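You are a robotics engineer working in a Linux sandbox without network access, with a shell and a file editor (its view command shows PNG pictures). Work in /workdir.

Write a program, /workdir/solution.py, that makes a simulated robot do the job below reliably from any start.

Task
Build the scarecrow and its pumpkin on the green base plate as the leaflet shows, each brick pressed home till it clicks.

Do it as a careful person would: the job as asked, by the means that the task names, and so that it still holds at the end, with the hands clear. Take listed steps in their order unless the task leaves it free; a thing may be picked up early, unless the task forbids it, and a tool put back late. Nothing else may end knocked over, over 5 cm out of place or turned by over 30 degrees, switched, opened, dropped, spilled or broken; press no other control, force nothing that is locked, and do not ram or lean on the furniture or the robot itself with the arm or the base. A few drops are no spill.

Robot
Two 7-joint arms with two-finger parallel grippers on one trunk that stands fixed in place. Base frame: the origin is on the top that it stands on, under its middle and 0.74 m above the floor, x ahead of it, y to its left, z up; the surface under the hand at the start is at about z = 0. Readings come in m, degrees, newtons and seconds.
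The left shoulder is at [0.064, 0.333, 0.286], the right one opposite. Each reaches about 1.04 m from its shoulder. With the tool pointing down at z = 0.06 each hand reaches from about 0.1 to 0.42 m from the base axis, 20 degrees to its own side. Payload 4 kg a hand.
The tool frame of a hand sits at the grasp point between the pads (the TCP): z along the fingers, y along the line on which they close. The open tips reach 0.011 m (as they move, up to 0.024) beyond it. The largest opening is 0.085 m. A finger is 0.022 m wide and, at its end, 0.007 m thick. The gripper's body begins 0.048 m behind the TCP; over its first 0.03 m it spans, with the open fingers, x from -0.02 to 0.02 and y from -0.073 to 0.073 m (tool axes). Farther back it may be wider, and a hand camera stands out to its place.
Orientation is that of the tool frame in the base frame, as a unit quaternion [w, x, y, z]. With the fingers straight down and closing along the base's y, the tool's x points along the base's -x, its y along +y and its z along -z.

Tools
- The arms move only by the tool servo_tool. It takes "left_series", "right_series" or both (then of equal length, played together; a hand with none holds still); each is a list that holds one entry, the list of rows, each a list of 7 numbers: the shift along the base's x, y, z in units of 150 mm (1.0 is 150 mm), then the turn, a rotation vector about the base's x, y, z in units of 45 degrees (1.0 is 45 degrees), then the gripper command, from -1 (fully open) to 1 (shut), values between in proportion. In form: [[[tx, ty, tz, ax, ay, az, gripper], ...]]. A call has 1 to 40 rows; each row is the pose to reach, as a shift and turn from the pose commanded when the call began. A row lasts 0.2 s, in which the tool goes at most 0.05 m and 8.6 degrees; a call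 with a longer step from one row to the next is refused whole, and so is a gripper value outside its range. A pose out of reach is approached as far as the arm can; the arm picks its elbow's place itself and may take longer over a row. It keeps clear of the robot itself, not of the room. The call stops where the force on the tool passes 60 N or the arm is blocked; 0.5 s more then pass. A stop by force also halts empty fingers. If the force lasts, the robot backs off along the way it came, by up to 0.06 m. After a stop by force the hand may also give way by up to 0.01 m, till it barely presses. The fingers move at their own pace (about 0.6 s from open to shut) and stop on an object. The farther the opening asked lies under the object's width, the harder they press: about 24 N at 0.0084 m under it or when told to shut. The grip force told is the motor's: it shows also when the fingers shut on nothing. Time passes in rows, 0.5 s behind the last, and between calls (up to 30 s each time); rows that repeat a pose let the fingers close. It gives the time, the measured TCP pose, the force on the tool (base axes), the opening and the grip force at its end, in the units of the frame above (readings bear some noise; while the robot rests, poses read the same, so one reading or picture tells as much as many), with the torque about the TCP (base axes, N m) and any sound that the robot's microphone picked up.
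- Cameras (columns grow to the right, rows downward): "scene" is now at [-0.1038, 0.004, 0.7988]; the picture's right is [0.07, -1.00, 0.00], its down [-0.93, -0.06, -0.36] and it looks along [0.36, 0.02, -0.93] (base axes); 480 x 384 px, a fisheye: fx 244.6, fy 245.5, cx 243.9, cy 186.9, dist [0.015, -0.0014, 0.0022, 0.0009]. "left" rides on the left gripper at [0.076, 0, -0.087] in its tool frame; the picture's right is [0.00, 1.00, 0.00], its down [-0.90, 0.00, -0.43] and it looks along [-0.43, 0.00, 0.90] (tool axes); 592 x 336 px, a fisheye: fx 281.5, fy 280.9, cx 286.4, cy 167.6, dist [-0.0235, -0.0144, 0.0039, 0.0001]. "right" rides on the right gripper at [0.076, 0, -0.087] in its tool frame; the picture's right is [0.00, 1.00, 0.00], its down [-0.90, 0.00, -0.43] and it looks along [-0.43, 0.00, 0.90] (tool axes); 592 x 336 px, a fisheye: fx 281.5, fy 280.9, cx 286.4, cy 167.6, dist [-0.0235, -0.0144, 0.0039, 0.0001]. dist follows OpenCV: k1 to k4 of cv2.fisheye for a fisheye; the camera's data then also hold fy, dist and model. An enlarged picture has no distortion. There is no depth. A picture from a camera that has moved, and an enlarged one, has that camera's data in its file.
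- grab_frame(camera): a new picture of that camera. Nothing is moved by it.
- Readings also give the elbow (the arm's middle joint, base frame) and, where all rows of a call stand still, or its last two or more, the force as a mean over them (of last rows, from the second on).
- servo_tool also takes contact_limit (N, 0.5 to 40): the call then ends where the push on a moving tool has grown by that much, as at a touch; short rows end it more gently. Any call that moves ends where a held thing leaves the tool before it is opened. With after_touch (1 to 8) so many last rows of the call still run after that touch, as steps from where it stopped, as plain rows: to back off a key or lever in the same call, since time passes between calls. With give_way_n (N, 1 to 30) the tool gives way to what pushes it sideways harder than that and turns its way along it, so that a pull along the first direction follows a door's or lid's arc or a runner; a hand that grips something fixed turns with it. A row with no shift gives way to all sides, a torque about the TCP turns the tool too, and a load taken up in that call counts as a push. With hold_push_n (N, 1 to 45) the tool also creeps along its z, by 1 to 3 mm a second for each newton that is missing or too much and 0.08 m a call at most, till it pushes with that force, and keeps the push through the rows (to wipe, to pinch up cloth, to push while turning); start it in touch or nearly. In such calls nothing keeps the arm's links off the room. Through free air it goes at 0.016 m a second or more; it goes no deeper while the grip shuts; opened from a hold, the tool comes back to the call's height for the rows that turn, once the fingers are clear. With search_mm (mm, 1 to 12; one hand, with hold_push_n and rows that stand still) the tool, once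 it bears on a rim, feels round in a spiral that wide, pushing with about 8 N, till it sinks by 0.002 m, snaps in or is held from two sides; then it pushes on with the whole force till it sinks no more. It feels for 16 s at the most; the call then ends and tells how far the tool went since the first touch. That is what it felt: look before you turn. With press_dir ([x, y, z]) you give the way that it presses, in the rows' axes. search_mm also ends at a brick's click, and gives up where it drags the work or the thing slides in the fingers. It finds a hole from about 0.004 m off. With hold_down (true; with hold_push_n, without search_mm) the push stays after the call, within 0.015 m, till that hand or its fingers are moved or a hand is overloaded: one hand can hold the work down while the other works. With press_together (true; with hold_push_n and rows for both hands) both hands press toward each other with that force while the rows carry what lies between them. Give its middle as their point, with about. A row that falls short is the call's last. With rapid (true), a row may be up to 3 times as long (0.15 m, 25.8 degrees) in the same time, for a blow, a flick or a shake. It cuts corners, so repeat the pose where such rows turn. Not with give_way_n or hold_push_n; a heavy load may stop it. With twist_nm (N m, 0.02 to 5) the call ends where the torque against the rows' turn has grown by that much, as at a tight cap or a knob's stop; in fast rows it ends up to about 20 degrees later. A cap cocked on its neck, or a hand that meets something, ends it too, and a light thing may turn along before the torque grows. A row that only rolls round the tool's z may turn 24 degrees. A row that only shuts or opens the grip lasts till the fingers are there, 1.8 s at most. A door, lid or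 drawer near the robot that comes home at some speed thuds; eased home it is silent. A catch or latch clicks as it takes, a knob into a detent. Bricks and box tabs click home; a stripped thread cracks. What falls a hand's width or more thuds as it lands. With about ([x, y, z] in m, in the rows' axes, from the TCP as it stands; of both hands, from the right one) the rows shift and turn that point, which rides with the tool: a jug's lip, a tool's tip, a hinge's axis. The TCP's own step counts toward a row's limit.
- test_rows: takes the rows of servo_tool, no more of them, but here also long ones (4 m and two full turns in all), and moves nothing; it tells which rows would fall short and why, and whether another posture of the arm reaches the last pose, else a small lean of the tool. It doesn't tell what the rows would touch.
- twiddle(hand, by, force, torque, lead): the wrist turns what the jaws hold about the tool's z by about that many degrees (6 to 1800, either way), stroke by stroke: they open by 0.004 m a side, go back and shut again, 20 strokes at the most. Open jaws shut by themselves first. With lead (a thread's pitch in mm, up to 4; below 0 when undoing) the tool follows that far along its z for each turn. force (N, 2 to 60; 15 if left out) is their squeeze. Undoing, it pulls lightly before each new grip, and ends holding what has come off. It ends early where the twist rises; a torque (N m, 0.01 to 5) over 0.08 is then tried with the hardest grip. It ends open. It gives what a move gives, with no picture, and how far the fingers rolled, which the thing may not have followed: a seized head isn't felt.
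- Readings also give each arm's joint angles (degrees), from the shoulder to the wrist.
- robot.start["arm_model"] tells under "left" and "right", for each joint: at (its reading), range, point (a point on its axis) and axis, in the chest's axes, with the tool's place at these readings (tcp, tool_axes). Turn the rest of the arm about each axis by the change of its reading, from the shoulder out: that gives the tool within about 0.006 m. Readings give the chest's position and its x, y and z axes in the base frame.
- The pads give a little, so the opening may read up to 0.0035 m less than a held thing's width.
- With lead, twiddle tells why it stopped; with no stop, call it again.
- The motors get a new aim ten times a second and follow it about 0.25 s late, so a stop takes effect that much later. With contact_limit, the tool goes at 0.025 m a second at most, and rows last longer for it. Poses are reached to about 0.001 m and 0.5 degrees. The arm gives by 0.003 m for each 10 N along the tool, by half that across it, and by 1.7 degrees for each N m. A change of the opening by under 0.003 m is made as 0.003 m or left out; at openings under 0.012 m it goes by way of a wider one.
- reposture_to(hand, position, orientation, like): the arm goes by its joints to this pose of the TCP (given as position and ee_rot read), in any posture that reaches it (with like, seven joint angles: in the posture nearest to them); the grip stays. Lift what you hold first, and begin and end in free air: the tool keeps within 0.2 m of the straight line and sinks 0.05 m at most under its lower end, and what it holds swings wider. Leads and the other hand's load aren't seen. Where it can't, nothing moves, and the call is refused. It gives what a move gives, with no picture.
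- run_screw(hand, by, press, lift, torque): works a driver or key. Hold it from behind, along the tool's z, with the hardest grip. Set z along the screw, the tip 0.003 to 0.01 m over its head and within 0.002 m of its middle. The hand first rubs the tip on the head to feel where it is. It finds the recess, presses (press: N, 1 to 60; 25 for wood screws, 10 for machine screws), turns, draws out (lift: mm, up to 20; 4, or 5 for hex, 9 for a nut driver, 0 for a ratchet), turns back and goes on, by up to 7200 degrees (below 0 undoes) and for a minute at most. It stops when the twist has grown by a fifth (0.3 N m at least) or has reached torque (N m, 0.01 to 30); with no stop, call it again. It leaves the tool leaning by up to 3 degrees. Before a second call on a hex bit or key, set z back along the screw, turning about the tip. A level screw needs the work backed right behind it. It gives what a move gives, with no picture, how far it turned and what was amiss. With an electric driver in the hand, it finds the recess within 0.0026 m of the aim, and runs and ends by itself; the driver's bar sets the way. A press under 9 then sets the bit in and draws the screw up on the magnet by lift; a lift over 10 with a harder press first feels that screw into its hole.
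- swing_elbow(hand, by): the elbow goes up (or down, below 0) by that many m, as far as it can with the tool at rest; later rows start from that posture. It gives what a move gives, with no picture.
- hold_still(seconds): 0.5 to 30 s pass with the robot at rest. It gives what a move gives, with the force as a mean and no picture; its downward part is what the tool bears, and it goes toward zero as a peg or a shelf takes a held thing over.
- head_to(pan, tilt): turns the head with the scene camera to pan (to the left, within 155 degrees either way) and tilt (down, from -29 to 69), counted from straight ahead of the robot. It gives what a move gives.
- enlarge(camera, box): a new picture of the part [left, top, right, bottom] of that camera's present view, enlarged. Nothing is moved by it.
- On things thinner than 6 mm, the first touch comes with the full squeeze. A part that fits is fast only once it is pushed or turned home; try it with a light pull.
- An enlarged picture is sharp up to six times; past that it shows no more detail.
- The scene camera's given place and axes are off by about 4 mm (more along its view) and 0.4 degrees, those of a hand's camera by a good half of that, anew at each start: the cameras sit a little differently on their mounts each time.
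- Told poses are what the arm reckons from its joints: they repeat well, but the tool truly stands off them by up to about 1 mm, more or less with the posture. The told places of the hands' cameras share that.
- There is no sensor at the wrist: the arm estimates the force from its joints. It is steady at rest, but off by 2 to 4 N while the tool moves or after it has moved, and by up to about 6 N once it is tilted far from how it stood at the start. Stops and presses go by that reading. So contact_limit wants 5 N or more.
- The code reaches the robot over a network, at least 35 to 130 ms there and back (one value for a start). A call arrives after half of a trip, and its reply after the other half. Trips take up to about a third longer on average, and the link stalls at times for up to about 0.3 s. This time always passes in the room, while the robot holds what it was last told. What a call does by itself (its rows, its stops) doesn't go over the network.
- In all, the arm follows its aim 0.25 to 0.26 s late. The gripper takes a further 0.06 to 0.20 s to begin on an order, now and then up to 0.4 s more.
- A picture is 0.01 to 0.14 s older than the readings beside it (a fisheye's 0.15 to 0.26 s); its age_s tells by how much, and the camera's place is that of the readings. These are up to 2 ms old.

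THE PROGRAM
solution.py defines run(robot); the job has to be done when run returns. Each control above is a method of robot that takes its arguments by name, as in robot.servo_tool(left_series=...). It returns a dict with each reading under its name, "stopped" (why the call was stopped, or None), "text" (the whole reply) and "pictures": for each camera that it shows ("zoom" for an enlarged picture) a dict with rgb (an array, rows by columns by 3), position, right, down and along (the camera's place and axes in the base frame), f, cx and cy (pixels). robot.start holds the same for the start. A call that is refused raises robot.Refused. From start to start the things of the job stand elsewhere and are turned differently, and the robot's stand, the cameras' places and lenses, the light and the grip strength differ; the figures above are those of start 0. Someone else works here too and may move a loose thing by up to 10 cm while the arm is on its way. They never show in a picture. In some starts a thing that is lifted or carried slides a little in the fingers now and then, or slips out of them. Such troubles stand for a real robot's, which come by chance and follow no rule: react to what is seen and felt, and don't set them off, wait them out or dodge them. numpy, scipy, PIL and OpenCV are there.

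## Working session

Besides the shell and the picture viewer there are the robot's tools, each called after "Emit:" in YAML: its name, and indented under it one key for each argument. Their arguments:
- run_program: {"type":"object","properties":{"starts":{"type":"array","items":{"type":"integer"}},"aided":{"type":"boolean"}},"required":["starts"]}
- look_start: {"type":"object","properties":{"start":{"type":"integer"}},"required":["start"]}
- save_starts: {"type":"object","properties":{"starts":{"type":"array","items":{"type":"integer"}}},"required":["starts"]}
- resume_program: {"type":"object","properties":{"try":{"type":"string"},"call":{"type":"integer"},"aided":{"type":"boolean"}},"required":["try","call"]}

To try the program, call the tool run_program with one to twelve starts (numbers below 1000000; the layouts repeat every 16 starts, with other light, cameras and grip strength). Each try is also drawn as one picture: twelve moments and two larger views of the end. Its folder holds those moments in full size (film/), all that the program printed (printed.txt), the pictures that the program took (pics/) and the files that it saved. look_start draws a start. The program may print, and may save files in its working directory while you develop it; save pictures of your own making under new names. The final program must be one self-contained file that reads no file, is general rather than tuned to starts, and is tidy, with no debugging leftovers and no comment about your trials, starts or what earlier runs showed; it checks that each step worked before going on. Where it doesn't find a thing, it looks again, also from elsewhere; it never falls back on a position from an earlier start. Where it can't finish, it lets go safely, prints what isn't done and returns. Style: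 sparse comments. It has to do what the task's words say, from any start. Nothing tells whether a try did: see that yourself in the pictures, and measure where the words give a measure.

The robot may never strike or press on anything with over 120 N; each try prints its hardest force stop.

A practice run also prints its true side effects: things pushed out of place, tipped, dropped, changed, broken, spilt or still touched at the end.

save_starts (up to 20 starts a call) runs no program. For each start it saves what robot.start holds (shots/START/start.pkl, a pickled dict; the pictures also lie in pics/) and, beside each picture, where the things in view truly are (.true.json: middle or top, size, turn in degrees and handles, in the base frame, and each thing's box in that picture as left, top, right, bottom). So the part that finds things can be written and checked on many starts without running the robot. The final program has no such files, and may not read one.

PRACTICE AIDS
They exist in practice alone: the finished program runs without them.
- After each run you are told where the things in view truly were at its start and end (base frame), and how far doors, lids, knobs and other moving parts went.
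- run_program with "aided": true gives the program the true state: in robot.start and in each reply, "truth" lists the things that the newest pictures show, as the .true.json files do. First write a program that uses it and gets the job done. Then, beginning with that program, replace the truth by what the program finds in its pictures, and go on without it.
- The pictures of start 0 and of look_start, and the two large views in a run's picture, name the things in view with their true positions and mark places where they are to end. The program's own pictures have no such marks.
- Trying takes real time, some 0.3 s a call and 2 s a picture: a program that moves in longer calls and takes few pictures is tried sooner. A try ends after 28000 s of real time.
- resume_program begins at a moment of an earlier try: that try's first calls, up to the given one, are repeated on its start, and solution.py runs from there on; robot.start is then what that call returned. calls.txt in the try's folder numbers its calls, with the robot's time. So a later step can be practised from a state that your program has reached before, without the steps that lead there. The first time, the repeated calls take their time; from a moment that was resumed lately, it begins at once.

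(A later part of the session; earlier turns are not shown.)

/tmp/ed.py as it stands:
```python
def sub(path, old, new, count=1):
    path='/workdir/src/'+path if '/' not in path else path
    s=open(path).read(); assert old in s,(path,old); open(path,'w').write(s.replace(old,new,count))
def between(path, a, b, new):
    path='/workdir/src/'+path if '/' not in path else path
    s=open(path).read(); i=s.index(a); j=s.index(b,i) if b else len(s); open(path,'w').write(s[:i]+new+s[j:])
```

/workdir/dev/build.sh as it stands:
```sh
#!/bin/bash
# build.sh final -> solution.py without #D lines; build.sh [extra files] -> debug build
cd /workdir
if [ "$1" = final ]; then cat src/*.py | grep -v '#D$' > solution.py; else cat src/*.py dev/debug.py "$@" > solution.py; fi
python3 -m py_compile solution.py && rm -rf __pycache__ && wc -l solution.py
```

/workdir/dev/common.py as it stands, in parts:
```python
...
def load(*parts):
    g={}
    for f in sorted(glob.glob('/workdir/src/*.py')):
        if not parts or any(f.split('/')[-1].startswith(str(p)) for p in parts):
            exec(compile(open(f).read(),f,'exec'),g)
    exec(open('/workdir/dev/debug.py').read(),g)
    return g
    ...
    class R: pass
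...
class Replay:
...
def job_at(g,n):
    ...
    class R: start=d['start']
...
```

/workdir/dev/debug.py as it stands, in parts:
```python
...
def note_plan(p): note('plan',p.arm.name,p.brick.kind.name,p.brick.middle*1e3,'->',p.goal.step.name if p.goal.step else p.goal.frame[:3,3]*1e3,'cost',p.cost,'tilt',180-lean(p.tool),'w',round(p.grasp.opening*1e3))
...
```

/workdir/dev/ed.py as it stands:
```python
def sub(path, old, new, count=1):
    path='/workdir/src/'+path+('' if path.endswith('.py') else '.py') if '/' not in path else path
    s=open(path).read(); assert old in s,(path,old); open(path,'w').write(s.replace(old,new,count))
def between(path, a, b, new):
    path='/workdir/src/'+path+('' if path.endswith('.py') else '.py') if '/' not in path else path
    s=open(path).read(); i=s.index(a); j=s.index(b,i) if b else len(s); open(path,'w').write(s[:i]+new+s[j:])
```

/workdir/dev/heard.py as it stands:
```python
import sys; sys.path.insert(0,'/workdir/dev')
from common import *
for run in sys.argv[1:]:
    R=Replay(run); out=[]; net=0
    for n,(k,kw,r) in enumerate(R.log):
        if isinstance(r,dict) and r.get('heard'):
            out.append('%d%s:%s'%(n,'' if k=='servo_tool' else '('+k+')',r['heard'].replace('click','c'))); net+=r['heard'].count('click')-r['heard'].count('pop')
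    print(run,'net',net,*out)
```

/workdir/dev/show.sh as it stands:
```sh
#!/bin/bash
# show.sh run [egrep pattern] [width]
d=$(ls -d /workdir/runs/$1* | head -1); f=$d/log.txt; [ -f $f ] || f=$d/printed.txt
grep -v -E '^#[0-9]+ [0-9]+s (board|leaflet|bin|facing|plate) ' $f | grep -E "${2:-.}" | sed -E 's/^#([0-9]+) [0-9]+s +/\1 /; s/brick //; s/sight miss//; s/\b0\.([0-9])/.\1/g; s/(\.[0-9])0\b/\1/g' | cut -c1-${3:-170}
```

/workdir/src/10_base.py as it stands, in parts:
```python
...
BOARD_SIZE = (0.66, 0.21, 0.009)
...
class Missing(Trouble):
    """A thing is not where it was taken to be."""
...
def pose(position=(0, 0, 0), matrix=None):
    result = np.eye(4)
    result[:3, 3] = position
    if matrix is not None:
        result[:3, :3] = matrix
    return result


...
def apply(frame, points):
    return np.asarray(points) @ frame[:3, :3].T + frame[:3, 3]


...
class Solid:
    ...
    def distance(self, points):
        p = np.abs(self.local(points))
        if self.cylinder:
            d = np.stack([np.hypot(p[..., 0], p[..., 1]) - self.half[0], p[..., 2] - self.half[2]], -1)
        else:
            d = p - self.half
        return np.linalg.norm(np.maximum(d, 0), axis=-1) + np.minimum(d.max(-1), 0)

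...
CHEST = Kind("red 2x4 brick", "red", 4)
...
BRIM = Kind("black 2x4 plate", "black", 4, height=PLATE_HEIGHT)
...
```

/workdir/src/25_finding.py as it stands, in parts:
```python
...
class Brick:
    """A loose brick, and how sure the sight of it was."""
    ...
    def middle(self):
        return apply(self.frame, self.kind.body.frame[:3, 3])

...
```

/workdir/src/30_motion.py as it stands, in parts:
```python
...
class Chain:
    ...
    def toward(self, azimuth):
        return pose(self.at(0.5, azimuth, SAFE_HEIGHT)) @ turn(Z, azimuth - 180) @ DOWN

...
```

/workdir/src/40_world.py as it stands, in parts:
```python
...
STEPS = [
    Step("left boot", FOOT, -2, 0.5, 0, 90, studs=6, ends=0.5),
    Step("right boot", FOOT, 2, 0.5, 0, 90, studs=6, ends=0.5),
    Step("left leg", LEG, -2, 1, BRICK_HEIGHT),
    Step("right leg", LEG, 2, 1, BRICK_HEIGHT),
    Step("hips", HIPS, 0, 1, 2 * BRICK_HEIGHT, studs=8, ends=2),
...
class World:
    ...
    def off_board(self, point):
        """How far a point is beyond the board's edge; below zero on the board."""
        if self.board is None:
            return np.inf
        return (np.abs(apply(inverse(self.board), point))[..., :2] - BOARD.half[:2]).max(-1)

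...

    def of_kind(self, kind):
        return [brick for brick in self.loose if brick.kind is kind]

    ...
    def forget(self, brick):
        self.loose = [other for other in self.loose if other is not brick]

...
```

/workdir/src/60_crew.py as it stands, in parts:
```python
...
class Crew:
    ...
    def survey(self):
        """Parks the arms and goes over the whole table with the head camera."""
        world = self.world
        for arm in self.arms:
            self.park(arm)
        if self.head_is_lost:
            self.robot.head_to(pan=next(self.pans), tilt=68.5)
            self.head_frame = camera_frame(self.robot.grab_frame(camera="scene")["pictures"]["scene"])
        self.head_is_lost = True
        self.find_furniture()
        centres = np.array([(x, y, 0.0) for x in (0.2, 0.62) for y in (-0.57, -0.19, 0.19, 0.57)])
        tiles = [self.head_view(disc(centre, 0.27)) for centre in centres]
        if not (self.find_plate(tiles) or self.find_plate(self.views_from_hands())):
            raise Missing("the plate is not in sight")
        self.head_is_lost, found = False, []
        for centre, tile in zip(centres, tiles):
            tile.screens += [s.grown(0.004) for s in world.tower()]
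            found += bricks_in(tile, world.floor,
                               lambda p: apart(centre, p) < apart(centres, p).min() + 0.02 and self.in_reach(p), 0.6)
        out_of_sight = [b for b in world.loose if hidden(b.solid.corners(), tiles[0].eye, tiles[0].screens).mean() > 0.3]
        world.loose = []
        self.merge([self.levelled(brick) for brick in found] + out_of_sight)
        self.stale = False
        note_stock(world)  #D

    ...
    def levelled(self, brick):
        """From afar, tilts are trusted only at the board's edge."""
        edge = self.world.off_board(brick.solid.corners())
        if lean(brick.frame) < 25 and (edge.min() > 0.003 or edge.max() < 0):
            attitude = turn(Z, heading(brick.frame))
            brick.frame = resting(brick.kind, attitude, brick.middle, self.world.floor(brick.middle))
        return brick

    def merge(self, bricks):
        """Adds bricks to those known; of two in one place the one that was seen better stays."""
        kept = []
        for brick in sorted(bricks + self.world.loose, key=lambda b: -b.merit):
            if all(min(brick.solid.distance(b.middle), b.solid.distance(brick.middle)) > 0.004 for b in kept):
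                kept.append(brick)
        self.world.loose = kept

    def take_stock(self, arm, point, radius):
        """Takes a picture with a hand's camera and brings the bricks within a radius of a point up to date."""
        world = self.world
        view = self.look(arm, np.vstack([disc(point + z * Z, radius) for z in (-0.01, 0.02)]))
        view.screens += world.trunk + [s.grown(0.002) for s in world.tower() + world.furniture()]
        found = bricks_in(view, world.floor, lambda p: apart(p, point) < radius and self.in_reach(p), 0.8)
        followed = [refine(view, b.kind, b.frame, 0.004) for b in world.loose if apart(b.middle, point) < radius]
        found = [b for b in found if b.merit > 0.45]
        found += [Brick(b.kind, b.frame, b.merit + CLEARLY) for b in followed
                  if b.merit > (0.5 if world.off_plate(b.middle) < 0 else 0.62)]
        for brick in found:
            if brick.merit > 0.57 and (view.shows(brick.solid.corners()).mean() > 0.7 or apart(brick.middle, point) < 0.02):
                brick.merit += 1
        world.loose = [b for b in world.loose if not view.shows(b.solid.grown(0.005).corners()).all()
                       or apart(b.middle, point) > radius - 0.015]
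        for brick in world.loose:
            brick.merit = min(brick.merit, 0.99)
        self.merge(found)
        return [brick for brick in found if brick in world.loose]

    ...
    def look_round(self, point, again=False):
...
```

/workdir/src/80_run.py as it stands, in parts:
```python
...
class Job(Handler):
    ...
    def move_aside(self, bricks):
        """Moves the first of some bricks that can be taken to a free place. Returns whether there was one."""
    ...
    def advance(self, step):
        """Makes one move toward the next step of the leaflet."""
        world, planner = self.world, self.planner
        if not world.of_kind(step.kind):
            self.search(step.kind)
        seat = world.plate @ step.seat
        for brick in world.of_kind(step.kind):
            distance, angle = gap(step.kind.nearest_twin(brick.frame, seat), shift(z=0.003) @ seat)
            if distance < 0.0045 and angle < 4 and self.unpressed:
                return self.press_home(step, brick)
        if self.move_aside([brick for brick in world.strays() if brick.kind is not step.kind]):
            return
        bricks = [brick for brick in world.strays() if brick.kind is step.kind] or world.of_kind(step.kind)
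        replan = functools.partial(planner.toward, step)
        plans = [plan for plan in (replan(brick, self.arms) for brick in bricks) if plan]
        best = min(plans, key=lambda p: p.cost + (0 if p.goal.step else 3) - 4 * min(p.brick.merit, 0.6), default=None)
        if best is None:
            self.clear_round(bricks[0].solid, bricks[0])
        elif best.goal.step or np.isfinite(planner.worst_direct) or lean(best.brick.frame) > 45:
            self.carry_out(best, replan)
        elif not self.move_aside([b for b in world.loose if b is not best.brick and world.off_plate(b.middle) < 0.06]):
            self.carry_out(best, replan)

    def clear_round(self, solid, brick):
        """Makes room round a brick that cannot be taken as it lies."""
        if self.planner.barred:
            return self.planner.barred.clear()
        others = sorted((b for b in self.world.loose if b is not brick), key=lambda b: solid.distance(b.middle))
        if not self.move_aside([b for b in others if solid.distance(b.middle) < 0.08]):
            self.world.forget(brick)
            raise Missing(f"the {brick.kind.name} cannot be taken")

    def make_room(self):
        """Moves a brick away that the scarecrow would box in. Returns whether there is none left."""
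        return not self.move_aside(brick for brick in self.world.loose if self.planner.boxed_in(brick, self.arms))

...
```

```bash
cd /workdir && export OMP_NUM_THREADS=1 OPENBLAS_NUM_THREADS=1 && cat > /tmp/e5.py <<'EOF'
import sys; sys.path.insert(0,'/workdir/dev')
from ed import *
sub('40_world','''    def of_kind(self, kind):''','''    def grounded(self, brick, eye):
        """A brick that seems sunk in the table or the board is nearer to the camera than it seems."""
        points = apply(brick.frame, brick.kind.skin)
        sunk = max(0, (np.where(self.off_board(points) < -0.008, BOARD_SIZE[2], 0) - points[:, 2]).max())
        ray = eye - brick.middle
        return Brick(brick.kind, pose(sunk * ray / ray[2]) @ brick.frame, brick.merit)

    def of_kind(self, kind):''')
sub('60_crew','''        self.merge([self.levelled(brick) for brick in found] + out_of_sight)''','''        self.merge([world.grounded(self.levelled(brick), tiles[0].eye) for brick in found] + out_of_sight)''')
sub('60_crew','''        for brick in found:
            if brick.merit > 0.57''','''        found = [world.grounded(brick, view.eye) for brick in found]
        for brick in found:
            if brick.merit > 0.57''')
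sub('80_run','''self.clear_round(bricks[0].solid, bricks[0])''','''self.clear_round(bricks[0])''')
between('80_run','''    def clear_round(''','''    def make_room''','''    def clear_round(self, brick):
        """Looks again at a brick that cannot be taken as it lies, or else makes room round it."""
        world, solid = self.world, brick.solid
        if self.planner.barred:
            return self.planner.barred.clear()
        if brick.merit < 1:
            self.look_round(brick.middle)
        if brick in world.loose:
            others = sorted((b for b in world.loose if b is not brick), key=lambda b: solid.distance(b.middle))
            if not self.move_aside([b for b in others if solid.distance(b.middle) < 0.08]):
                world.forget(brick)
                raise Missing(f"the {brick.kind.name} cannot be taken")

''')
EOF
python3 /tmp/e5.py; cat > /tmp/t7.py <<'EOF'
import sys; sys.path.insert(0,'/workdir/dev')
from common import *
g=load(); globals().update(g)
J=job_at(g,414); w=J.world; b=w.of_kind(BRIM)[0]; w.forget(b); b2=w.grounded(b,J.head_frame[:3,3]); w.loose.append(b2); print(b.middle,b2.middle)
p=J.planner.toward(STEPS[10],b2,J.arms); note_plan(p)
J=job_at(g,201); R=Replay('046_start140'); R.n=201; w=J.world; arm=J.arms[1]; arm.lens.robot=R
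print([(b.kind.name,b.middle.round(3),round(b.merit,2)) for b in w.loose if b.kind.colour=='red'])
b=[b for b in w.of_kind(CHEST) if b.middle[1]>-.1][0]
print([(b.kind.name,b.middle.round(3),round(b.merit,2)) for b in J.take_stock(arm,b.middle,CHEST.radius+.035)])
J=job_at(g,108); R.n=108; w=J.world; arm=J.arms[1]; arm.lens.robot=R
print([(b.kind.name,b.middle.round(3),round(b.merit,2)) for b in J.take_stock(arm,np.array([.387,-.026,.018]),.17)])
print([(b.kind.name,b.middle.round(3),round(b.merit,2)) for b in w.loose if b.kind.colour=='red'])
EOF
python3 /tmp/t7.py; dev/build.sh
```

```text
[ 0.33873425 -0.5559654   0.00793593] [ 0.33536512 -0.55172886  0.01396396]
#0 0s plan right black 2x4 plate [335 -552 14] -> [326 -20 15] cost 0.69 tilt 3.13 w 79
[('red 2x4 brick', array([ 0.309, -0.016,  0.018]), np.float64(0.79)), ('red 2x4 brick', array([ 0.39 , -0.405,  0.019]), np.float64(0.78))]
[('red 2x8 brick', array([ 0.31 , -0.048,  0.019]), np.float64(0.97))]
[('blue 2x2 brick', array([ 0.399, -0.106,  0.019]), np.float64(1.9)), ('blue 2x6 brick', array([0.359, 0.063, 0.019]), np.float64(2.03)), ('blue 2x2 brick', array([0.462, 0.074, 0.01 ]), np.float64(1.84)), ('red 2x8 brick', array([ 0.311, -0.046,  0.019]), np.float64(0.78))]
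[('red 2x8 brick', array([ 0.311, -0.046,  0.019]), np.float64(0.78)), ('red 2x4 brick', array([ 0.39 , -0.405,  0.019]), np.float64(0.78))]
2461 solution.py
```

Emit:
run_program:
  starts: [145,146,147,148,150,152,153,154]

```text
start 145: the program ran to its end; ended at 686 s after 457 calls; force stops 0; side effects: none; picture: runs/047_start145/film.png
truly, at the start (base frame, m): green base plate middle [0.324, -0.221, 0.014], turned -78.0 degrees; brown two-by-three brick middle [0.188, -0.556, 0.012], turned 9.0 degrees; brown two-by-three brick middle [0.254, -0.419, 0.021], turned 176.0 degrees; blue two-by-two brick middle [0.444, 0.049, 0.016], turned -2.0 degrees; blue two-by-two brick middle [0.377, 0.049, 0.021], turned 159.0 degrees; blue two-by-six brick middle [0.436, -0.057, 0.02], turned 43.0 degrees; red two-by-four brick middle [0.311, -0.381, 0.021], turned 87.0 degrees; red two-by-eight brick middle [0.31, -0.048, 0.021], turned 90.0 degrees; yellow two-by-two brick middle [0.466, -0.249, 0.012], turned 46.0 degrees; yellow two-by-two brick middle [0.126, -0.037, 0.012], turned -168.0 degrees; orange round brick middle [0.25, 0.005, 0.021], turned 90.0 degrees; black two-by-four building plate middle [0.364, -0.397, 0.014], turned 79.0 degrees; black two-by-two brick middle [0.187, -0.39, 0.012], turned 135.0 degrees; orange round brick middle [0.186, 0.114, 0.012], turned -149.0 degrees; brick play board middle [0.325, -0.23, 0.005], turned -90.0 degrees; orange t-shirt middle [0.317, -0.742, 0.033], its own corners (two of the hem, then the upper outer ends) [[0.262, -0.773, 0.006], [0.273, -0.707, 0.006], [0.298, -0.658, 0.008], [0.344, -0.766, 0.005]], the middle of its top edge [0.317, -0.68, 0.031], 21% lying open
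truly, at the end (base frame, m): green base plate middle [0.32, -0.219, 0.014], turned -77.0 degrees; brown two-by-three brick middle [0.304, -0.19, 0.027], turned 13.0 degrees; brown two-by-three brick middle [0.319, -0.252, 0.027], turned -167.0 degrees; blue two-by-two brick middle [0.311, -0.254, 0.046], turned 13.0 degrees; blue two-by-two brick middle [0.297, -0.192, 0.046], turned -167.0 degrees; blue two-by-six brick middle [0.304, -0.223, 0.066], turned 103.0 degrees; red two-by-four brick middle [0.304, -0.223, 0.085], turned 103.0 degrees; red two-by-eight brick middle [0.304, -0.223, 0.104], turned 103.0 degrees; yellow two-by-two brick middle [0.315, -0.27, 0.123], turned 13.0 degrees; yellow two-by-two brick middle [0.293, -0.177, 0.123], turned -167.0 degrees; orange round brick middle [0.304, -0.223, 0.123], turned 103.0 degrees; black two-by-four building plate middle [0.304, -0.223, 0.136], turned 103.0 degrees; black two-by-two brick middle [0.303, -0.223, 0.149], turned 103.0 degrees; orange round brick middle [0.351, -0.212, 0.027], turned -166.0 degrees

start 146: the program ran to its end; ended at 783 s after 459 calls; force stops 0; side effects: none; picture: runs/047_start146/film.png
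truly, at the start (base frame, m): green base plate middle [0.323, -0.24, 0.014], turned 93.0 degrees; brown two-by-three brick middle [0.136, -0.468, 0.012], turned -3.0 degrees; brown two-by-three brick middle [0.186, -0.387, 0.012], turned -79.0 degrees; blue two-by-two brick middle [0.453, 0.035, 0.016], turned 152.0 degrees; blue two-by-two brick middle [0.374, 0.122, 0.016], turned 51.0 degrees; blue two-by-six brick middle [0.401, -0.059, 0.021], turned -129.0 degrees; red two-by-four brick middle [0.437, -0.429, 0.019], turned 178.0 degrees; red two-by-eight brick middle [0.31, -0.048, 0.021], turned 90.0 degrees; yellow two-by-two brick middle [0.344, -0.341, 0.021], turned 13.0 degrees; yellow two-by-two brick middle [0.167, -0.079, 0.012], turned -130.0 degrees; orange round brick middle [0.238, -0.075, 0.021], turned -132.0 degrees; black two-by-four building plate middle [0.331, -0.542, 0.014], turned 111.0 degrees; black two-by-two brick middle [0.246, -0.579, 0.016], turned -77.0 degrees; orange round brick middle [0.131, 0.031, 0.012], turned 46.0 degrees; scarecrow leaflet middle [0.588, -0.165, 0.133], turned -88.0 degrees; orange t-shirt middle [0.317, -0.742, 0.033], its own corners (two of the hem, then the upper outer ends) [[0.262, -0.773, 0.006], [0.273, -0.707, 0.006], [0.298, -0.658, 0.008], [0.345, -0.766, 0.005]], the middle of its top edge [0.317, -0.68, 0.031], 21% lying open
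truly, at the end (base frame, m): green base plate middle [0.324, -0.242, 0.014], turned 92.0 degrees; brown two-by-three brick middle [0.315, -0.21, 0.027], turned 2.0 degrees; brown two-by-three brick middle [0.317, -0.274, 0.027], turned 2.0 degrees; blue two-by-two brick middle [0.307, -0.21, 0.046], turned -178.0 degrees; blue two-by-two brick middle [0.309, -0.274, 0.046], turned 2.0 degrees; blue two-by-six brick middle [0.308, -0.242, 0.066], turned -88.0 degrees; red two-by-four brick middle [0.308, -0.242, 0.085], turned 92.0 degrees; red two-by-eight brick middle [0.308, -0.242, 0.104], turned 92.0 degrees; yellow two-by-two brick middle [0.306, -0.194, 0.123], turned 2.0 degrees; yellow two-by-two brick middle [0.31, -0.29, 0.123], turned -88.0 degrees; orange round brick middle [0.308, -0.242, 0.123], turned -178.0 degrees; black two-by-four building plate middle [0.308, -0.242, 0.136], turned 92.0 degrees; black two-by-two brick middle [0.308, -0.242, 0.149], turned -88.0 degrees; orange round brick middle [0.356, -0.24, 0.027], turned 92.0 degrees
#118 207s !! the fingers missed the blue 2x2 brick

start 147: the program ran to its end; ended at 991 s after 587 calls; force stops 0; side effects: none; picture: runs/047_start147/film.png
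truly, at the start (base frame, m): green base plate middle [0.324, 0.092, 0.014], turned -26.0 degrees; brown two-by-three brick middle [0.203, -0.165, 0.017], turned 2.0 degrees; brown two-by-three brick middle [0.094, -0.017, 0.012], turned 57.0 degrees; blue two-by-two brick middle [0.361, 0.338, 0.021], turned -95.0 degrees; blue two-by-two brick middle [0.443, 0.476, 0.017], turned 2.0 degrees; blue two-by-six brick middle [0.28, 0.519, 0.018], turned 132.0 degrees; red two-by-four brick middle [0.441, -0.048, 0.018], turned -62.0 degrees; red two-by-eight brick middle [0.31, 0.352, 0.021], turned 90.0 degrees; yellow two-by-two brick middle [0.441, 0.072, 0.018], turned -114.0 degrees; yellow two-by-two brick middle [0.257, 0.357, 0.021], turned -49.0 degrees; orange round brick middle [0.189, 0.53, 0.012], turned 28.0 degrees; black two-by-four building plate middle [0.339, -0.07, 0.014], turned -102.0 degrees; black two-by-two brick middle [0.168, 0.015, 0.012], turned 42.0 degrees; orange round brick middle [0.155, 0.386, 0.012], turned 88.0 degrees; brick play board middle [0.325, 0.17, 0.005], turned -90.0 degrees; scarecrow leaflet middle [0.592, 0.196, 0.133], turned -89.0 degrees
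truly, at the end (base frame, m): green base plate middle [0.323, 0.095, 0.014], turned -27.0 degrees; brown two-by-three brick middle [0.348, 0.073, 0.027], turned 63.0 degrees; brown two-by-three brick middle [0.291, 0.102, 0.027], turned 63.0 degrees; blue two-by-two brick middle [0.344, 0.066, 0.046], turned -117.0 degrees; blue two-by-two brick middle [0.287, 0.095, 0.046], turned -27.0 degrees; blue two-by-six brick middle [0.316, 0.08, 0.066], turned 153.0 degrees; red two-by-four brick middle [0.316, 0.08, 0.085], turned -27.0 degrees; red two-by-eight brick middle [0.316, 0.081, 0.104], turned 153.0 degrees; yellow two-by-two brick middle [0.359, 0.059, 0.123], turned -116.0 degrees; yellow two-by-two brick middle [0.273, 0.102, 0.123], turned -27.0 degrees; orange round brick middle [0.316, 0.081, 0.123], turned -27.0 degrees; black two-by-four building plate middle [0.316, 0.081, 0.136], turned -27.0 degrees; black two-by-two brick middle [0.316, 0.081, 0.149], turned 63.0 degrees; orange round brick middle [0.337, 0.123, 0.027], turned 153.0 degrees

start 148: the program ran to its end; ended at 723 s after 437 calls; force stops 0; side effects: none; picture: runs/047_start148/film.png
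truly, at the start (base frame, m): green base plate middle [0.359, -0.19, 0.014], turned 11.0 degrees; brown two-by-three brick middle [0.256, -0.543, 0.021], turned -94.0 degrees; brown two-by-three brick middle [0.043, -0.445, 0.012], turned 169.0 degrees; blue two-by-two brick middle [0.444, -0.065, 0.017], turned 131.0 degrees; blue two-by-two brick middle [0.348, 0.125, 0.012], turned -117.0 degrees; blue two-by-six brick middle [0.439, 0.021, 0.019], turned -130.0 degrees; red two-by-four brick middle [0.359, -0.457, 0.021], turned -168.0 degrees; red two-by-eight brick middle [0.31, -0.048, 0.021], turned 90.0 degrees; yellow two-by-two brick middle [0.397, -0.289, 0.021], turned -82.0 degrees; yellow two-by-two brick middle [0.206, 0.022, 0.017], turned 89.0 degrees; orange round brick middle [0.227, 0.105, 0.016], turned 117.0 degrees; black two-by-four building plate middle [0.308, -0.542, 0.014], turned 89.0 degrees; black two-by-two brick middle [0.187, -0.403, 0.012], turned -50.0 degrees; orange round brick middle [0.154, -0.079, 0.012], turned 175.0 degrees; scarecrow leaflet middle [0.612, -0.138, 0.133], turned -94.0 degrees; orange t-shirt middle [0.317, -0.742, 0.033], its own corners (two of the hem, then the upper outer ends) [[0.262, -0.773, 0.006], [0.273, -0.707, 0.006], [0.298, -0.658, 0.008], [0.344, -0.766, 0.005]], the middle of its top edge [0.317, -0.68, 0.031], 21% lying open
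truly, at the end (base frame, m): green base plate middle [0.358, -0.19, 0.014], turned 11.0 degrees; brown two-by-three brick middle [0.391, -0.192, 0.027], turned -79.0 degrees; brown two-by-three brick middle [0.329, -0.204, 0.027], turned -79.0 degrees; blue two-by-two brick middle [0.393, -0.2, 0.046], turned 101.0 degrees; blue two-by-two brick middle [0.33, -0.212, 0.046], turned -79.0 degrees; blue two-by-six brick middle [0.362, -0.206, 0.066], turned -169.0 degrees; red two-by-four brick middle [0.362, -0.206, 0.085], turned -169.0 degrees; red two-by-eight brick middle [0.361, -0.206, 0.104], turned 11.0 degrees; yellow two-by-two brick middle [0.408, -0.197, 0.123], turned -79.0 degrees; yellow two-by-two brick middle [0.314, -0.216, 0.123], turned 101.0 degrees; orange round brick middle [0.361, -0.206, 0.123], turned 101.0 degrees; black two-by-four building plate middle [0.361, -0.206, 0.136], turned 11.0 degrees; black two-by-two brick middle [0.361, -0.206, 0.149], turned -79.0 degrees; orange round brick middle [0.352, -0.159, 0.027], turned -169.0 degrees

start 150: the program ran to its end; ended at 715 s after 445 calls; force stops 0; side effects: none; picture: runs/047_start150/film.png
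truly, at the start (base frame, m): green base plate middle [0.302, -0.267, 0.014], turned -25.0 degrees; brown two-by-three brick middle [0.137, -0.464, 0.012], turned -155.0 degrees; brown two-by-three brick middle [0.213, -0.397, 0.019], turned 163.0 degrees; blue two-by-two brick middle [0.458, 0.016, 0.012], turned -106.0 degrees; blue two-by-two brick middle [0.315, 0.128, 0.012], turned 167.0 degrees; blue two-by-six brick middle [0.433, -0.087, 0.02], turned -140.0 degrees; red two-by-four brick middle [0.375, -0.401, 0.021], turned 101.0 degrees; red two-by-eight brick middle [0.31, -0.048, 0.021], turned 90.0 degrees; yellow two-by-two brick middle [0.437, -0.163, 0.019], turned 15.0 degrees; yellow two-by-two brick middle [0.253, 0.062, 0.021], turned 48.0 degrees; orange round brick middle [0.081, -0.069, 0.012], turned -104.0 degrees; black two-by-four building plate middle [0.327, -0.553, 0.014], turned -57.0 degrees; black two-by-two brick middle [0.246, -0.573, 0.017], turned 155.0 degrees; orange round brick middle [0.105, 0.001, 0.012], turned 153.0 degrees; scarecrow leaflet middle [0.598, -0.208, 0.133], turned -92.0 degrees; brick play board middle [0.325, -0.23, 0.005], turned -90.0 degrees
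truly, at the end (base frame, m): green base plate middle [0.301, -0.266, 0.014], turned -25.0 degrees; brown two-by-three brick middle [0.269, -0.26, 0.027], turned -115.0 degrees; brown two-by-three brick middle [0.327, -0.286, 0.027], turned -115.0 degrees; blue two-by-two brick middle [0.323, -0.294, 0.046], turned -115.0 degrees; blue two-by-two brick middle [0.265, -0.267, 0.046], turned 155.0 degrees; blue two-by-six brick middle [0.294, -0.28, 0.066], turned 155.0 degrees; red two-by-four brick middle [0.294, -0.28, 0.085], turned 155.0 degrees; red two-by-eight brick middle [0.294, -0.281, 0.104], turned 155.0 degrees; yellow two-by-two brick middle [0.251, -0.26, 0.123], turned -115.0 degrees; yellow two-by-two brick middle [0.338, -0.301, 0.123], turned 65.0 degrees; orange round brick middle [0.315, -0.237, 0.027], turned -25.0 degrees; black two-by-four building plate middle [0.294, -0.281, 0.136], turned -25.0 degrees; black two-by-two brick middle [0.294, -0.281, 0.149], turned 155.0 degrees; orange round brick middle [0.294, -0.281, 0.123], turned 155.0 degrees

start 152: the program ran to its end; ended at 963 s after 614 calls; force stops 0; side effects: none; picture: runs/047_start152/film.png
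truly, at the start (base frame, m): green base plate middle [0.402, -0.08, 0.014], turned -2.0 degrees; brown two-by-three brick middle [0.728, -0.146, 0.017], turned -93.0 degrees; brown two-by-three brick middle [0.579, -0.21, 0.012], turned -16.0 degrees; blue two-by-two brick middle [0.225, 0.076, 0.021], turned 172.0 degrees; blue two-by-two brick middle [0.079, 0.103, 0.016], turned 135.0 degrees; blue two-by-six brick middle [0.13, 0.032, 0.021], turned 178.0 degrees; red two-by-four brick middle [0.684, 0.025, 0.021], turned -1.0 degrees; red two-by-eight brick middle [0.215, -0.038, 0.021], turned -179.0 degrees; yellow two-by-two brick middle [0.381, 0.059, 0.021], turned -72.0 degrees; yellow two-by-two brick middle [0.149, -0.281, 0.012], turned 71.0 degrees; orange round brick middle [0.073, -0.094, 0.021], turned -147.0 degrees; black two-by-four building plate middle [0.558, -0.062, 0.014], turned 169.0 degrees; black two-by-two brick middle [0.547, -0.124, 0.021], turned 178.0 degrees; orange round brick middle [0.181, -0.16, 0.012], turned -30.0 degrees; scarecrow leaflet middle [0.368, 0.234, 0.133], turned 2.0 degrees; brick play board middle [0.397, -0.023, 0.005], turned 0.0 degrees
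truly, at the end (base frame, m): green base plate middle [0.402, -0.08, 0.014], turned -2.0 degrees; brown two-by-three brick middle [0.37, -0.087, 0.027], turned -92.0 degrees; brown two-by-three brick middle [0.434, -0.089, 0.027], turned -92.0 degrees; blue two-by-two brick middle [0.433, -0.097, 0.046], turned 178.0 degrees; blue two-by-two brick middle [0.369, -0.095, 0.046], turned 178.0 degrees; blue two-by-six brick middle [0.401, -0.096, 0.066], turned 178.0 degrees; red two-by-four brick middle [0.401, -0.096, 0.085], turned -2.0 degrees; red two-by-eight brick middle [0.401, -0.096, 0.104], turned 178.0 degrees; yellow two-by-two brick middle [0.449, -0.097, 0.123], turned -92.0 degrees; yellow two-by-two brick middle [0.353, -0.094, 0.123], turned 88.0 degrees; orange round brick middle [0.403, -0.048, 0.027], turned -2.0 degrees; black two-by-four building plate middle [0.401, -0.096, 0.136], turned 178.0 degrees; black two-by-two brick middle [0.401, -0.096, 0.149], turned 178.0 degrees; orange round brick middle [0.401, -0.096, 0.123], turned -92.0 degrees
#532 771s !! the left arm stopped: stopped in row 20 (left hand): the held thing left the tool; the commanded

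start 153: the program ran to its end; ended at 828 s after 539 calls; force stops 0; side effects: none; picture: runs/047_start153/film.png
truly, at the start (base frame, m): green base plate middle [0.348, -0.233, 0.014], turned -153.0 degrees; brown two-by-three brick middle [0.188, -0.426, 0.012], turned -109.0 degrees; brown two-by-three brick middle [0.091, -0.477, 0.012], turned 172.0 degrees; blue two-by-two brick middle [0.456, -0.055, 0.012], turned -166.0 degrees; blue two-by-two brick middle [0.369, -0.054, 0.021], turned 131.0 degrees; blue two-by-six brick middle [0.405, 0.113, 0.018], turned -28.0 degrees; red two-by-four brick middle [0.386, -0.537, 0.021], turned -119.0 degrees; red two-by-eight brick middle [0.31, -0.048, 0.021], turned 90.0 degrees; yellow two-by-two brick middle [0.379, -0.362, 0.021], turned 92.0 degrees; yellow two-by-two brick middle [0.102, -0.049, 0.012], turned -72.0 degrees; orange round brick middle [0.188, 0.111, 0.012], turned 164.0 degrees; black two-by-four building plate middle [0.291, -0.506, 0.014], turned -156.0 degrees; black two-by-two brick middle [0.207, -0.559, 0.012], turned -69.0 degrees; orange round brick middle [0.189, 0.033, 0.012], turned 86.0 degrees; scarecrow leaflet middle [0.545, -0.308, 0.133], turned -90.0 degrees; orange t-shirt middle [0.317, -0.742, 0.033], its own corners (two of the hem, then the upper outer ends) [[0.262, -0.773, 0.006], [0.273, -0.707, 0.006], [0.298, -0.658, 0.008], [0.344, -0.766, 0.005]], the middle of its top edge [0.317, -0.68, 0.031], 21% lying open
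truly, at the end (base frame, m): green base plate middle [0.348, -0.23, 0.014], turned -154.0 degrees; brown two-by-three brick middle [0.381, -0.223, 0.027], turned -64.0 degrees; brown two-by-three brick middle [0.323, -0.251, 0.027], turned -64.0 degrees; blue two-by-two brick middle [0.327, -0.259, 0.046], turned -154.0 degrees; blue two-by-two brick middle [0.384, -0.23, 0.046], turned 116.0 degrees; blue two-by-six brick middle [0.355, -0.244, 0.066], turned 26.0 degrees; red two-by-four brick middle [0.355, -0.244, 0.085], turned -154.0 degrees; red two-by-eight brick middle [0.355, -0.244, 0.104], turned 26.0 degrees; yellow two-by-two brick middle [0.398, -0.223, 0.123], turned 116.0 degrees; yellow two-by-two brick middle [0.312, -0.265, 0.123], turned -64.0 degrees; orange round brick middle [0.334, -0.201, 0.027], turned 116.0 degrees; black two-by-four building plate middle [0.355, -0.244, 0.136], turned -154.0 degrees; black two-by-two brick middle [0.355, -0.244, 0.149], turned -64.0 degrees; orange round brick middle [0.355, -0.244, 0.123], turned 116.0 degrees
#43 86s !! the fingers missed the brown 2x3 brick

start 154: the program ran to its end; ended at 774 s after 500 calls; force stops 0; side effects: none; picture: runs/047_start154/film.png
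truly, at the start (base frame, m): green base plate middle [0.283, -0.216, 0.014], turned 108.0 degrees; brown two-by-three brick middle [0.185, -0.564, 0.012], turned -2.0 degrees; brown two-by-three brick middle [0.074, -0.446, 0.012], turned 41.0 degrees; blue two-by-two brick middle [0.46, 0.067, 0.012], turned -30.0 degrees; blue two-by-two brick middle [0.338, 0.118, 0.017], turned -130.0 degrees; blue two-by-six brick middle [0.389, -0.002, 0.021], turned -100.0 degrees; red two-by-four brick middle [0.409, -0.45, 0.021], turned -41.0 degrees; red two-by-eight brick middle [0.31, -0.048, 0.021], turned 90.0 degrees; yellow two-by-two brick middle [0.406, -0.251, 0.021], turned -136.0 degrees; yellow two-by-two brick middle [0.256, 0.111, 0.017], turned -169.0 degrees; orange round brick middle [0.196, 0.101, 0.012], turned -105.0 degrees; black two-by-four building plate middle [0.397, -0.375, 0.014], turned -153.0 degrees; black two-by-two brick middle [0.186, -0.387, 0.012], turned -33.0 degrees; orange round brick middle [0.138, -0.02, 0.012], turned -110.0 degrees; scarecrow leaflet middle [0.568, -0.23, 0.133], turned -89.0 degrees; orange t-shirt middle [0.317, -0.742, 0.033], its own corners (two of the hem, then the upper outer ends) [[0.262, -0.773, 0.006], [0.273, -0.707, 0.006], [0.298, -0.658, 0.008], [0.344, -0.766, 0.005]], the middle of its top edge [0.317, -0.68, 0.031], 21% lying open
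truly, at the end (base frame, m): green base plate middle [0.28, -0.216, 0.014], turned 109.0 degrees; brown two-by-three brick middle [0.283, -0.248, 0.027], turned 19.0 degrees; brown two-by-three brick middle [0.262, -0.188, 0.027], turned -161.0 degrees; blue two-by-two brick middle [0.275, -0.251, 0.046], turned 19.0 degrees; blue two-by-two brick middle [0.255, -0.19, 0.046], turned -71.0 degrees; blue two-by-six brick middle [0.265, -0.221, 0.066], turned -71.0 degrees; red two-by-four brick middle [0.265, -0.221, 0.085], turned -71.0 degrees; red two-by-eight brick middle [0.265, -0.221, 0.104], turned 109.0 degrees; yellow two-by-two brick middle [0.249, -0.175, 0.123], turned -161.0 degrees; yellow two-by-two brick middle [0.28, -0.266, 0.124], turned -161.0 degrees; orange round brick middle [0.31, -0.205, 0.027], turned -72.0 degrees; black two-by-four building plate middle [0.265, -0.221, 0.136], turned -72.0 degrees; black two-by-two brick middle [0.265, -0.221, 0.149], turned -72.0 degrees
#49 110s !! the right arm stopped: stopped in row 3 (right hand): the held thing left the tool; the commanded 
#87 180s !! the brown 2x3 brick is too far from its seat
#93 188s !! the brown 2x3 brick is too far from its seat
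```

```bash
cd /workdir && export OMP_NUM_THREADS=1 OPENBLAS_NUM_THREADS=1 && python3 dev/heard.py $(cd runs; ls -d 047*) | cut -c1-200; dev/show.sh 047_start154 '.' 190 | awk '$1>=36 && $1<=135 || $1>=330 && $1<=410'
```

```text
047_start145 net 13 51:c 92:c 134:c 157:c 188:c 231:c 272:c 299:c 342:c 368:c 395:c 421:c 449:c
047_start146 net 13 51:c 100:c 158:c 187:c 219:c 265:c 289:c 316:c 343:c 369:c 396:c 422:c 451:c
047_start147 net 13 55:c 133:c 160:c 187:c 235:c 280:c 411:c 439:c 471:c 498:c 525:c 551:c 579:c
047_start148 net 13 53:c 86:c 113:c 139:c 185:c 229:c 272:c 296:c 322:c 348:c 375:c 401:c 429:c
047_start150 net 13 51:c 90:c 116:c 157:c 213:c 241:c 271:c 298:c 328:c 355:c 381:c 408:c 437:c
047_start152 net 13 53:c 98:c 125:c 151:c 202:c 248:c 362:c 388:c 430:c 458:c 486:c 514:c 532:thud 606:c
047_start153 net 13 85:c 108:c 151:c 190:c 251:c 297:c 340:c 370:c 394:c 421:c 449:c 500:c 534:c
047_start154 net 13 106:c 145:c 171:c 195:c 262:c 304:c 330:c 358:c 385:c 412:c 439:c 464:c 492:c
36 search [215 -518 12] ['brown 2x3 brick', 'brown 2x3 brick', 'black 2x2 brick']
36 plan right brown 2x3 [185 -564 10] -> left boot cost 1.72 tilt 10.71 w 63
42 seen [-.36 .87 -.44] z .28 lean .21 merit 1.94
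42 plan right brown 2x3 [184 -563 9.95] -> left boot cost 1.75 tilt 10.2 w 63
49 > F [-1.1 -.6 -1.1] z 180.7 w 2.4 ['stopped in row 3 (right hand): the held thing left the tool; the commanded pose is now the measured one']
49 !! the right arm stopped: stopped in row 3 (right hand): the held thing left the tool; the commanded pose is now the measured one
56 search [184 -570 15] ['brown 2x3 brick']
56 plan right brown 2x3 [177 -594 10] -> left boot cost 2.26 tilt 1.21 w 47
62 seen [-.82 .21 -.46] z -.0 lean .2 merit 1.93
62 plan right brown 2x3 [177 -593 9.7] -> [352 -510 28] cost .84 tilt .2 w 47
72 held slid [1.0 .2] n1 sup [.91 .76]
76 plan right brown 2x3 [352 -510 18] -> left boot cost .78 tilt 9.8 w 47
79 seen [.11 .19 .29] z 9.0 lean .0 merit 2.0
79 plan right brown 2x3 [352 -510 19] -> left boot cost .6 tilt 10.19 w 47
87 one stud off .7 .89
87  [-15 -.3 43 .0 -.5 .2] slid [2.2 .7] n1 sup [.93 .82] plate [16 .4] [.87 .92]
87 !! the brown 2x3 is too far from its seat
90 green [283 -217 12] .89
93 one stud off .78 .88
93  [-14 -.6 45 .3 .2 -.2] slid [.0 .1] n1 sup [.93 .8] plate [15 .5] [.87 .89]
93 !! the brown 2x3 is too far from its seat
96 green [283 -217 13] .89
99  [2.1 -.3 44 -.3 -.1 -.4] slid [.0 .1] n1 sup [.89 .82] plate [.8 .3] [.72 .92]
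101  [1.6 .2 12 -.2 .0 .2] slid [.3 .1] n1 sup [.85 .85] plate [.4 .0] [.67 .82]
103 dab [-.33 .05 3.68] 7.0
106 press .0:6 .4:11 1.6:13 3.3:16 | side [1.3 1.1] moved [.1 -.2] CLICK
108  [.1 -.1 .4 -.3 .2 .3] slid [.0 .1] n1 sup [.73 .84] plate [.6 .1] [.68 .83]
126 green [283 -216 11] .69
126 12 brown 2x3 73,-446 1 .99; red 2x4 407,-447 1 .88; red 2x8 311,-49 0 .88; blue 2x6 392,-3 0 .88; orange round 139,-20 0 .82; blue 2x2 337,114 15 .8; orange round 197,99 0 .78; black 2x4
126 plan right brown 2x3 [73 -447 9.92] -> right boot cost 3.01 tilt 30.94 w 63
130 seen [.5 .92 -.03] z .11 lean .61 merit 1.94
130 plan right brown 2x3 [74 -446 9.89] -> right boot cost 2.61 tilt 31.39 w 63
330 press .0:22 2.7:20 | side [2.5 -2.1] moved [.0 .3] CLICK
332  [.2 .2 .8 .1 -.2 -.1] slid [.2 .4] n1 sup [.88 .9] plate [.6 .2] [.86 .86]
335 plan right yellow 2x2 [257 109 16] -> left hand cost .24 tilt 17.47 w 47
341 seen [.2 1.7 -.84] z .0 lean 19.98 merit 2.02
341 plan right yellow 2x2 [257 111 15] -> left hand cost .31 tilt 19.98 w 47
349  [-1.1 -.2 45 -.2 .1 .1] slid [.5 .5] n1 sup [.91 .75] plate [.9 .1] [.8 .76]
351  [-.1 1.2 12 .3 -.2 .1] slid [.1 .2] n1 sup [.91 .76] plate [.3 .0] [.78 .81]
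353 dab [.14 -.04 3.13] 7.1
357 press .0:6 .3:10 2.2:10 2.8:12 2.8:18 | side [-.4 -.4] moved [.3 -.1] 
358 press .0:18 .2:22 | side [.5 -1.3] moved [.0 .0] CLICK
360  [-.3 .0 .0 .3 .2 -.2] slid [.0 .4] n1 sup [.91 .77] plate [.2 .2] [.79 .77]
363 plan right yellow 2x2 [406 -251 19] -> right hand cost .12 tilt .0 w 47
369 seen [.15 -.66 .11] z 9.0 lean .29 merit 1.96
369 plan right yellow 2x2 [406 -251 19] -> right hand cost .14 tilt .29 w 47
377  [-.1 -.6 49 .1 -.8 .1] slid [.3 .7] n1 sup [.93 .7] plate [.2 .0] [.8 .77]
379  [-.6 .3 12 -.4 .4 .1] slid [.2 .1] n1 sup [.92 .72] plate [.4 .1] [.81 .81]
381 again [.63 .68 3.01]
382 dab [-.07 .08 3.51] 4.6
385 press .0:3 .3:7 2.2:7 3.2:10 | side [.9 -1.4] moved [.2 -.1] CLICK
387  [.2 -.1 .2 .0 -.1 -.0] slid [.2 .2] n1 sup [.92 .69] plate [.2 .1] [.78 .82]
390 plan right orange round [140 -21 9.6] -> head cost .33 tilt .0 w 47
396 seen [-.58 .32 .67] z .57 lean .39 merit 1.85
396 plan right orange round [139 -20 10] -> head cost .39 tilt .39 w 47
404  [-.7 -.2 45 -.1 -.5 -2.9] slid [3.7 3.0] n1 sup [.65 .79] plate [.5 .1] [.71 .56]
406  [.6 -.0 12 -.0 .7 .1] slid [.1 .4] n1 sup [.62 .79] plate [.5 .1] [.72 .61]
408 dab [-.16 .29 2.62] 4.2
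```

```bash
cd /workdir; wc -l src/*.py; ls runs | tail -20
```

```text
   298 src/10_base.py
    60 src/15_hand.py
   152 src/20_vision.py
   207 src/25_finding.py
    68 src/27_things.py
   332 src/30_motion.py
   142 src/40_world.py
   331 src/50_planning.py
   370 src/60_crew.py
   280 src/70_job.py
   170 src/80_run.py
  2410 total
043_start116
043_start118
043_start120
043_start125
044_start125
045_start125
046_start133
046_start135
046_start139
046_start140
046_start141
046_start144
047_start145
047_start146
047_start147
047_start148
047_start150
047_start152
047_start153
047_start154
```

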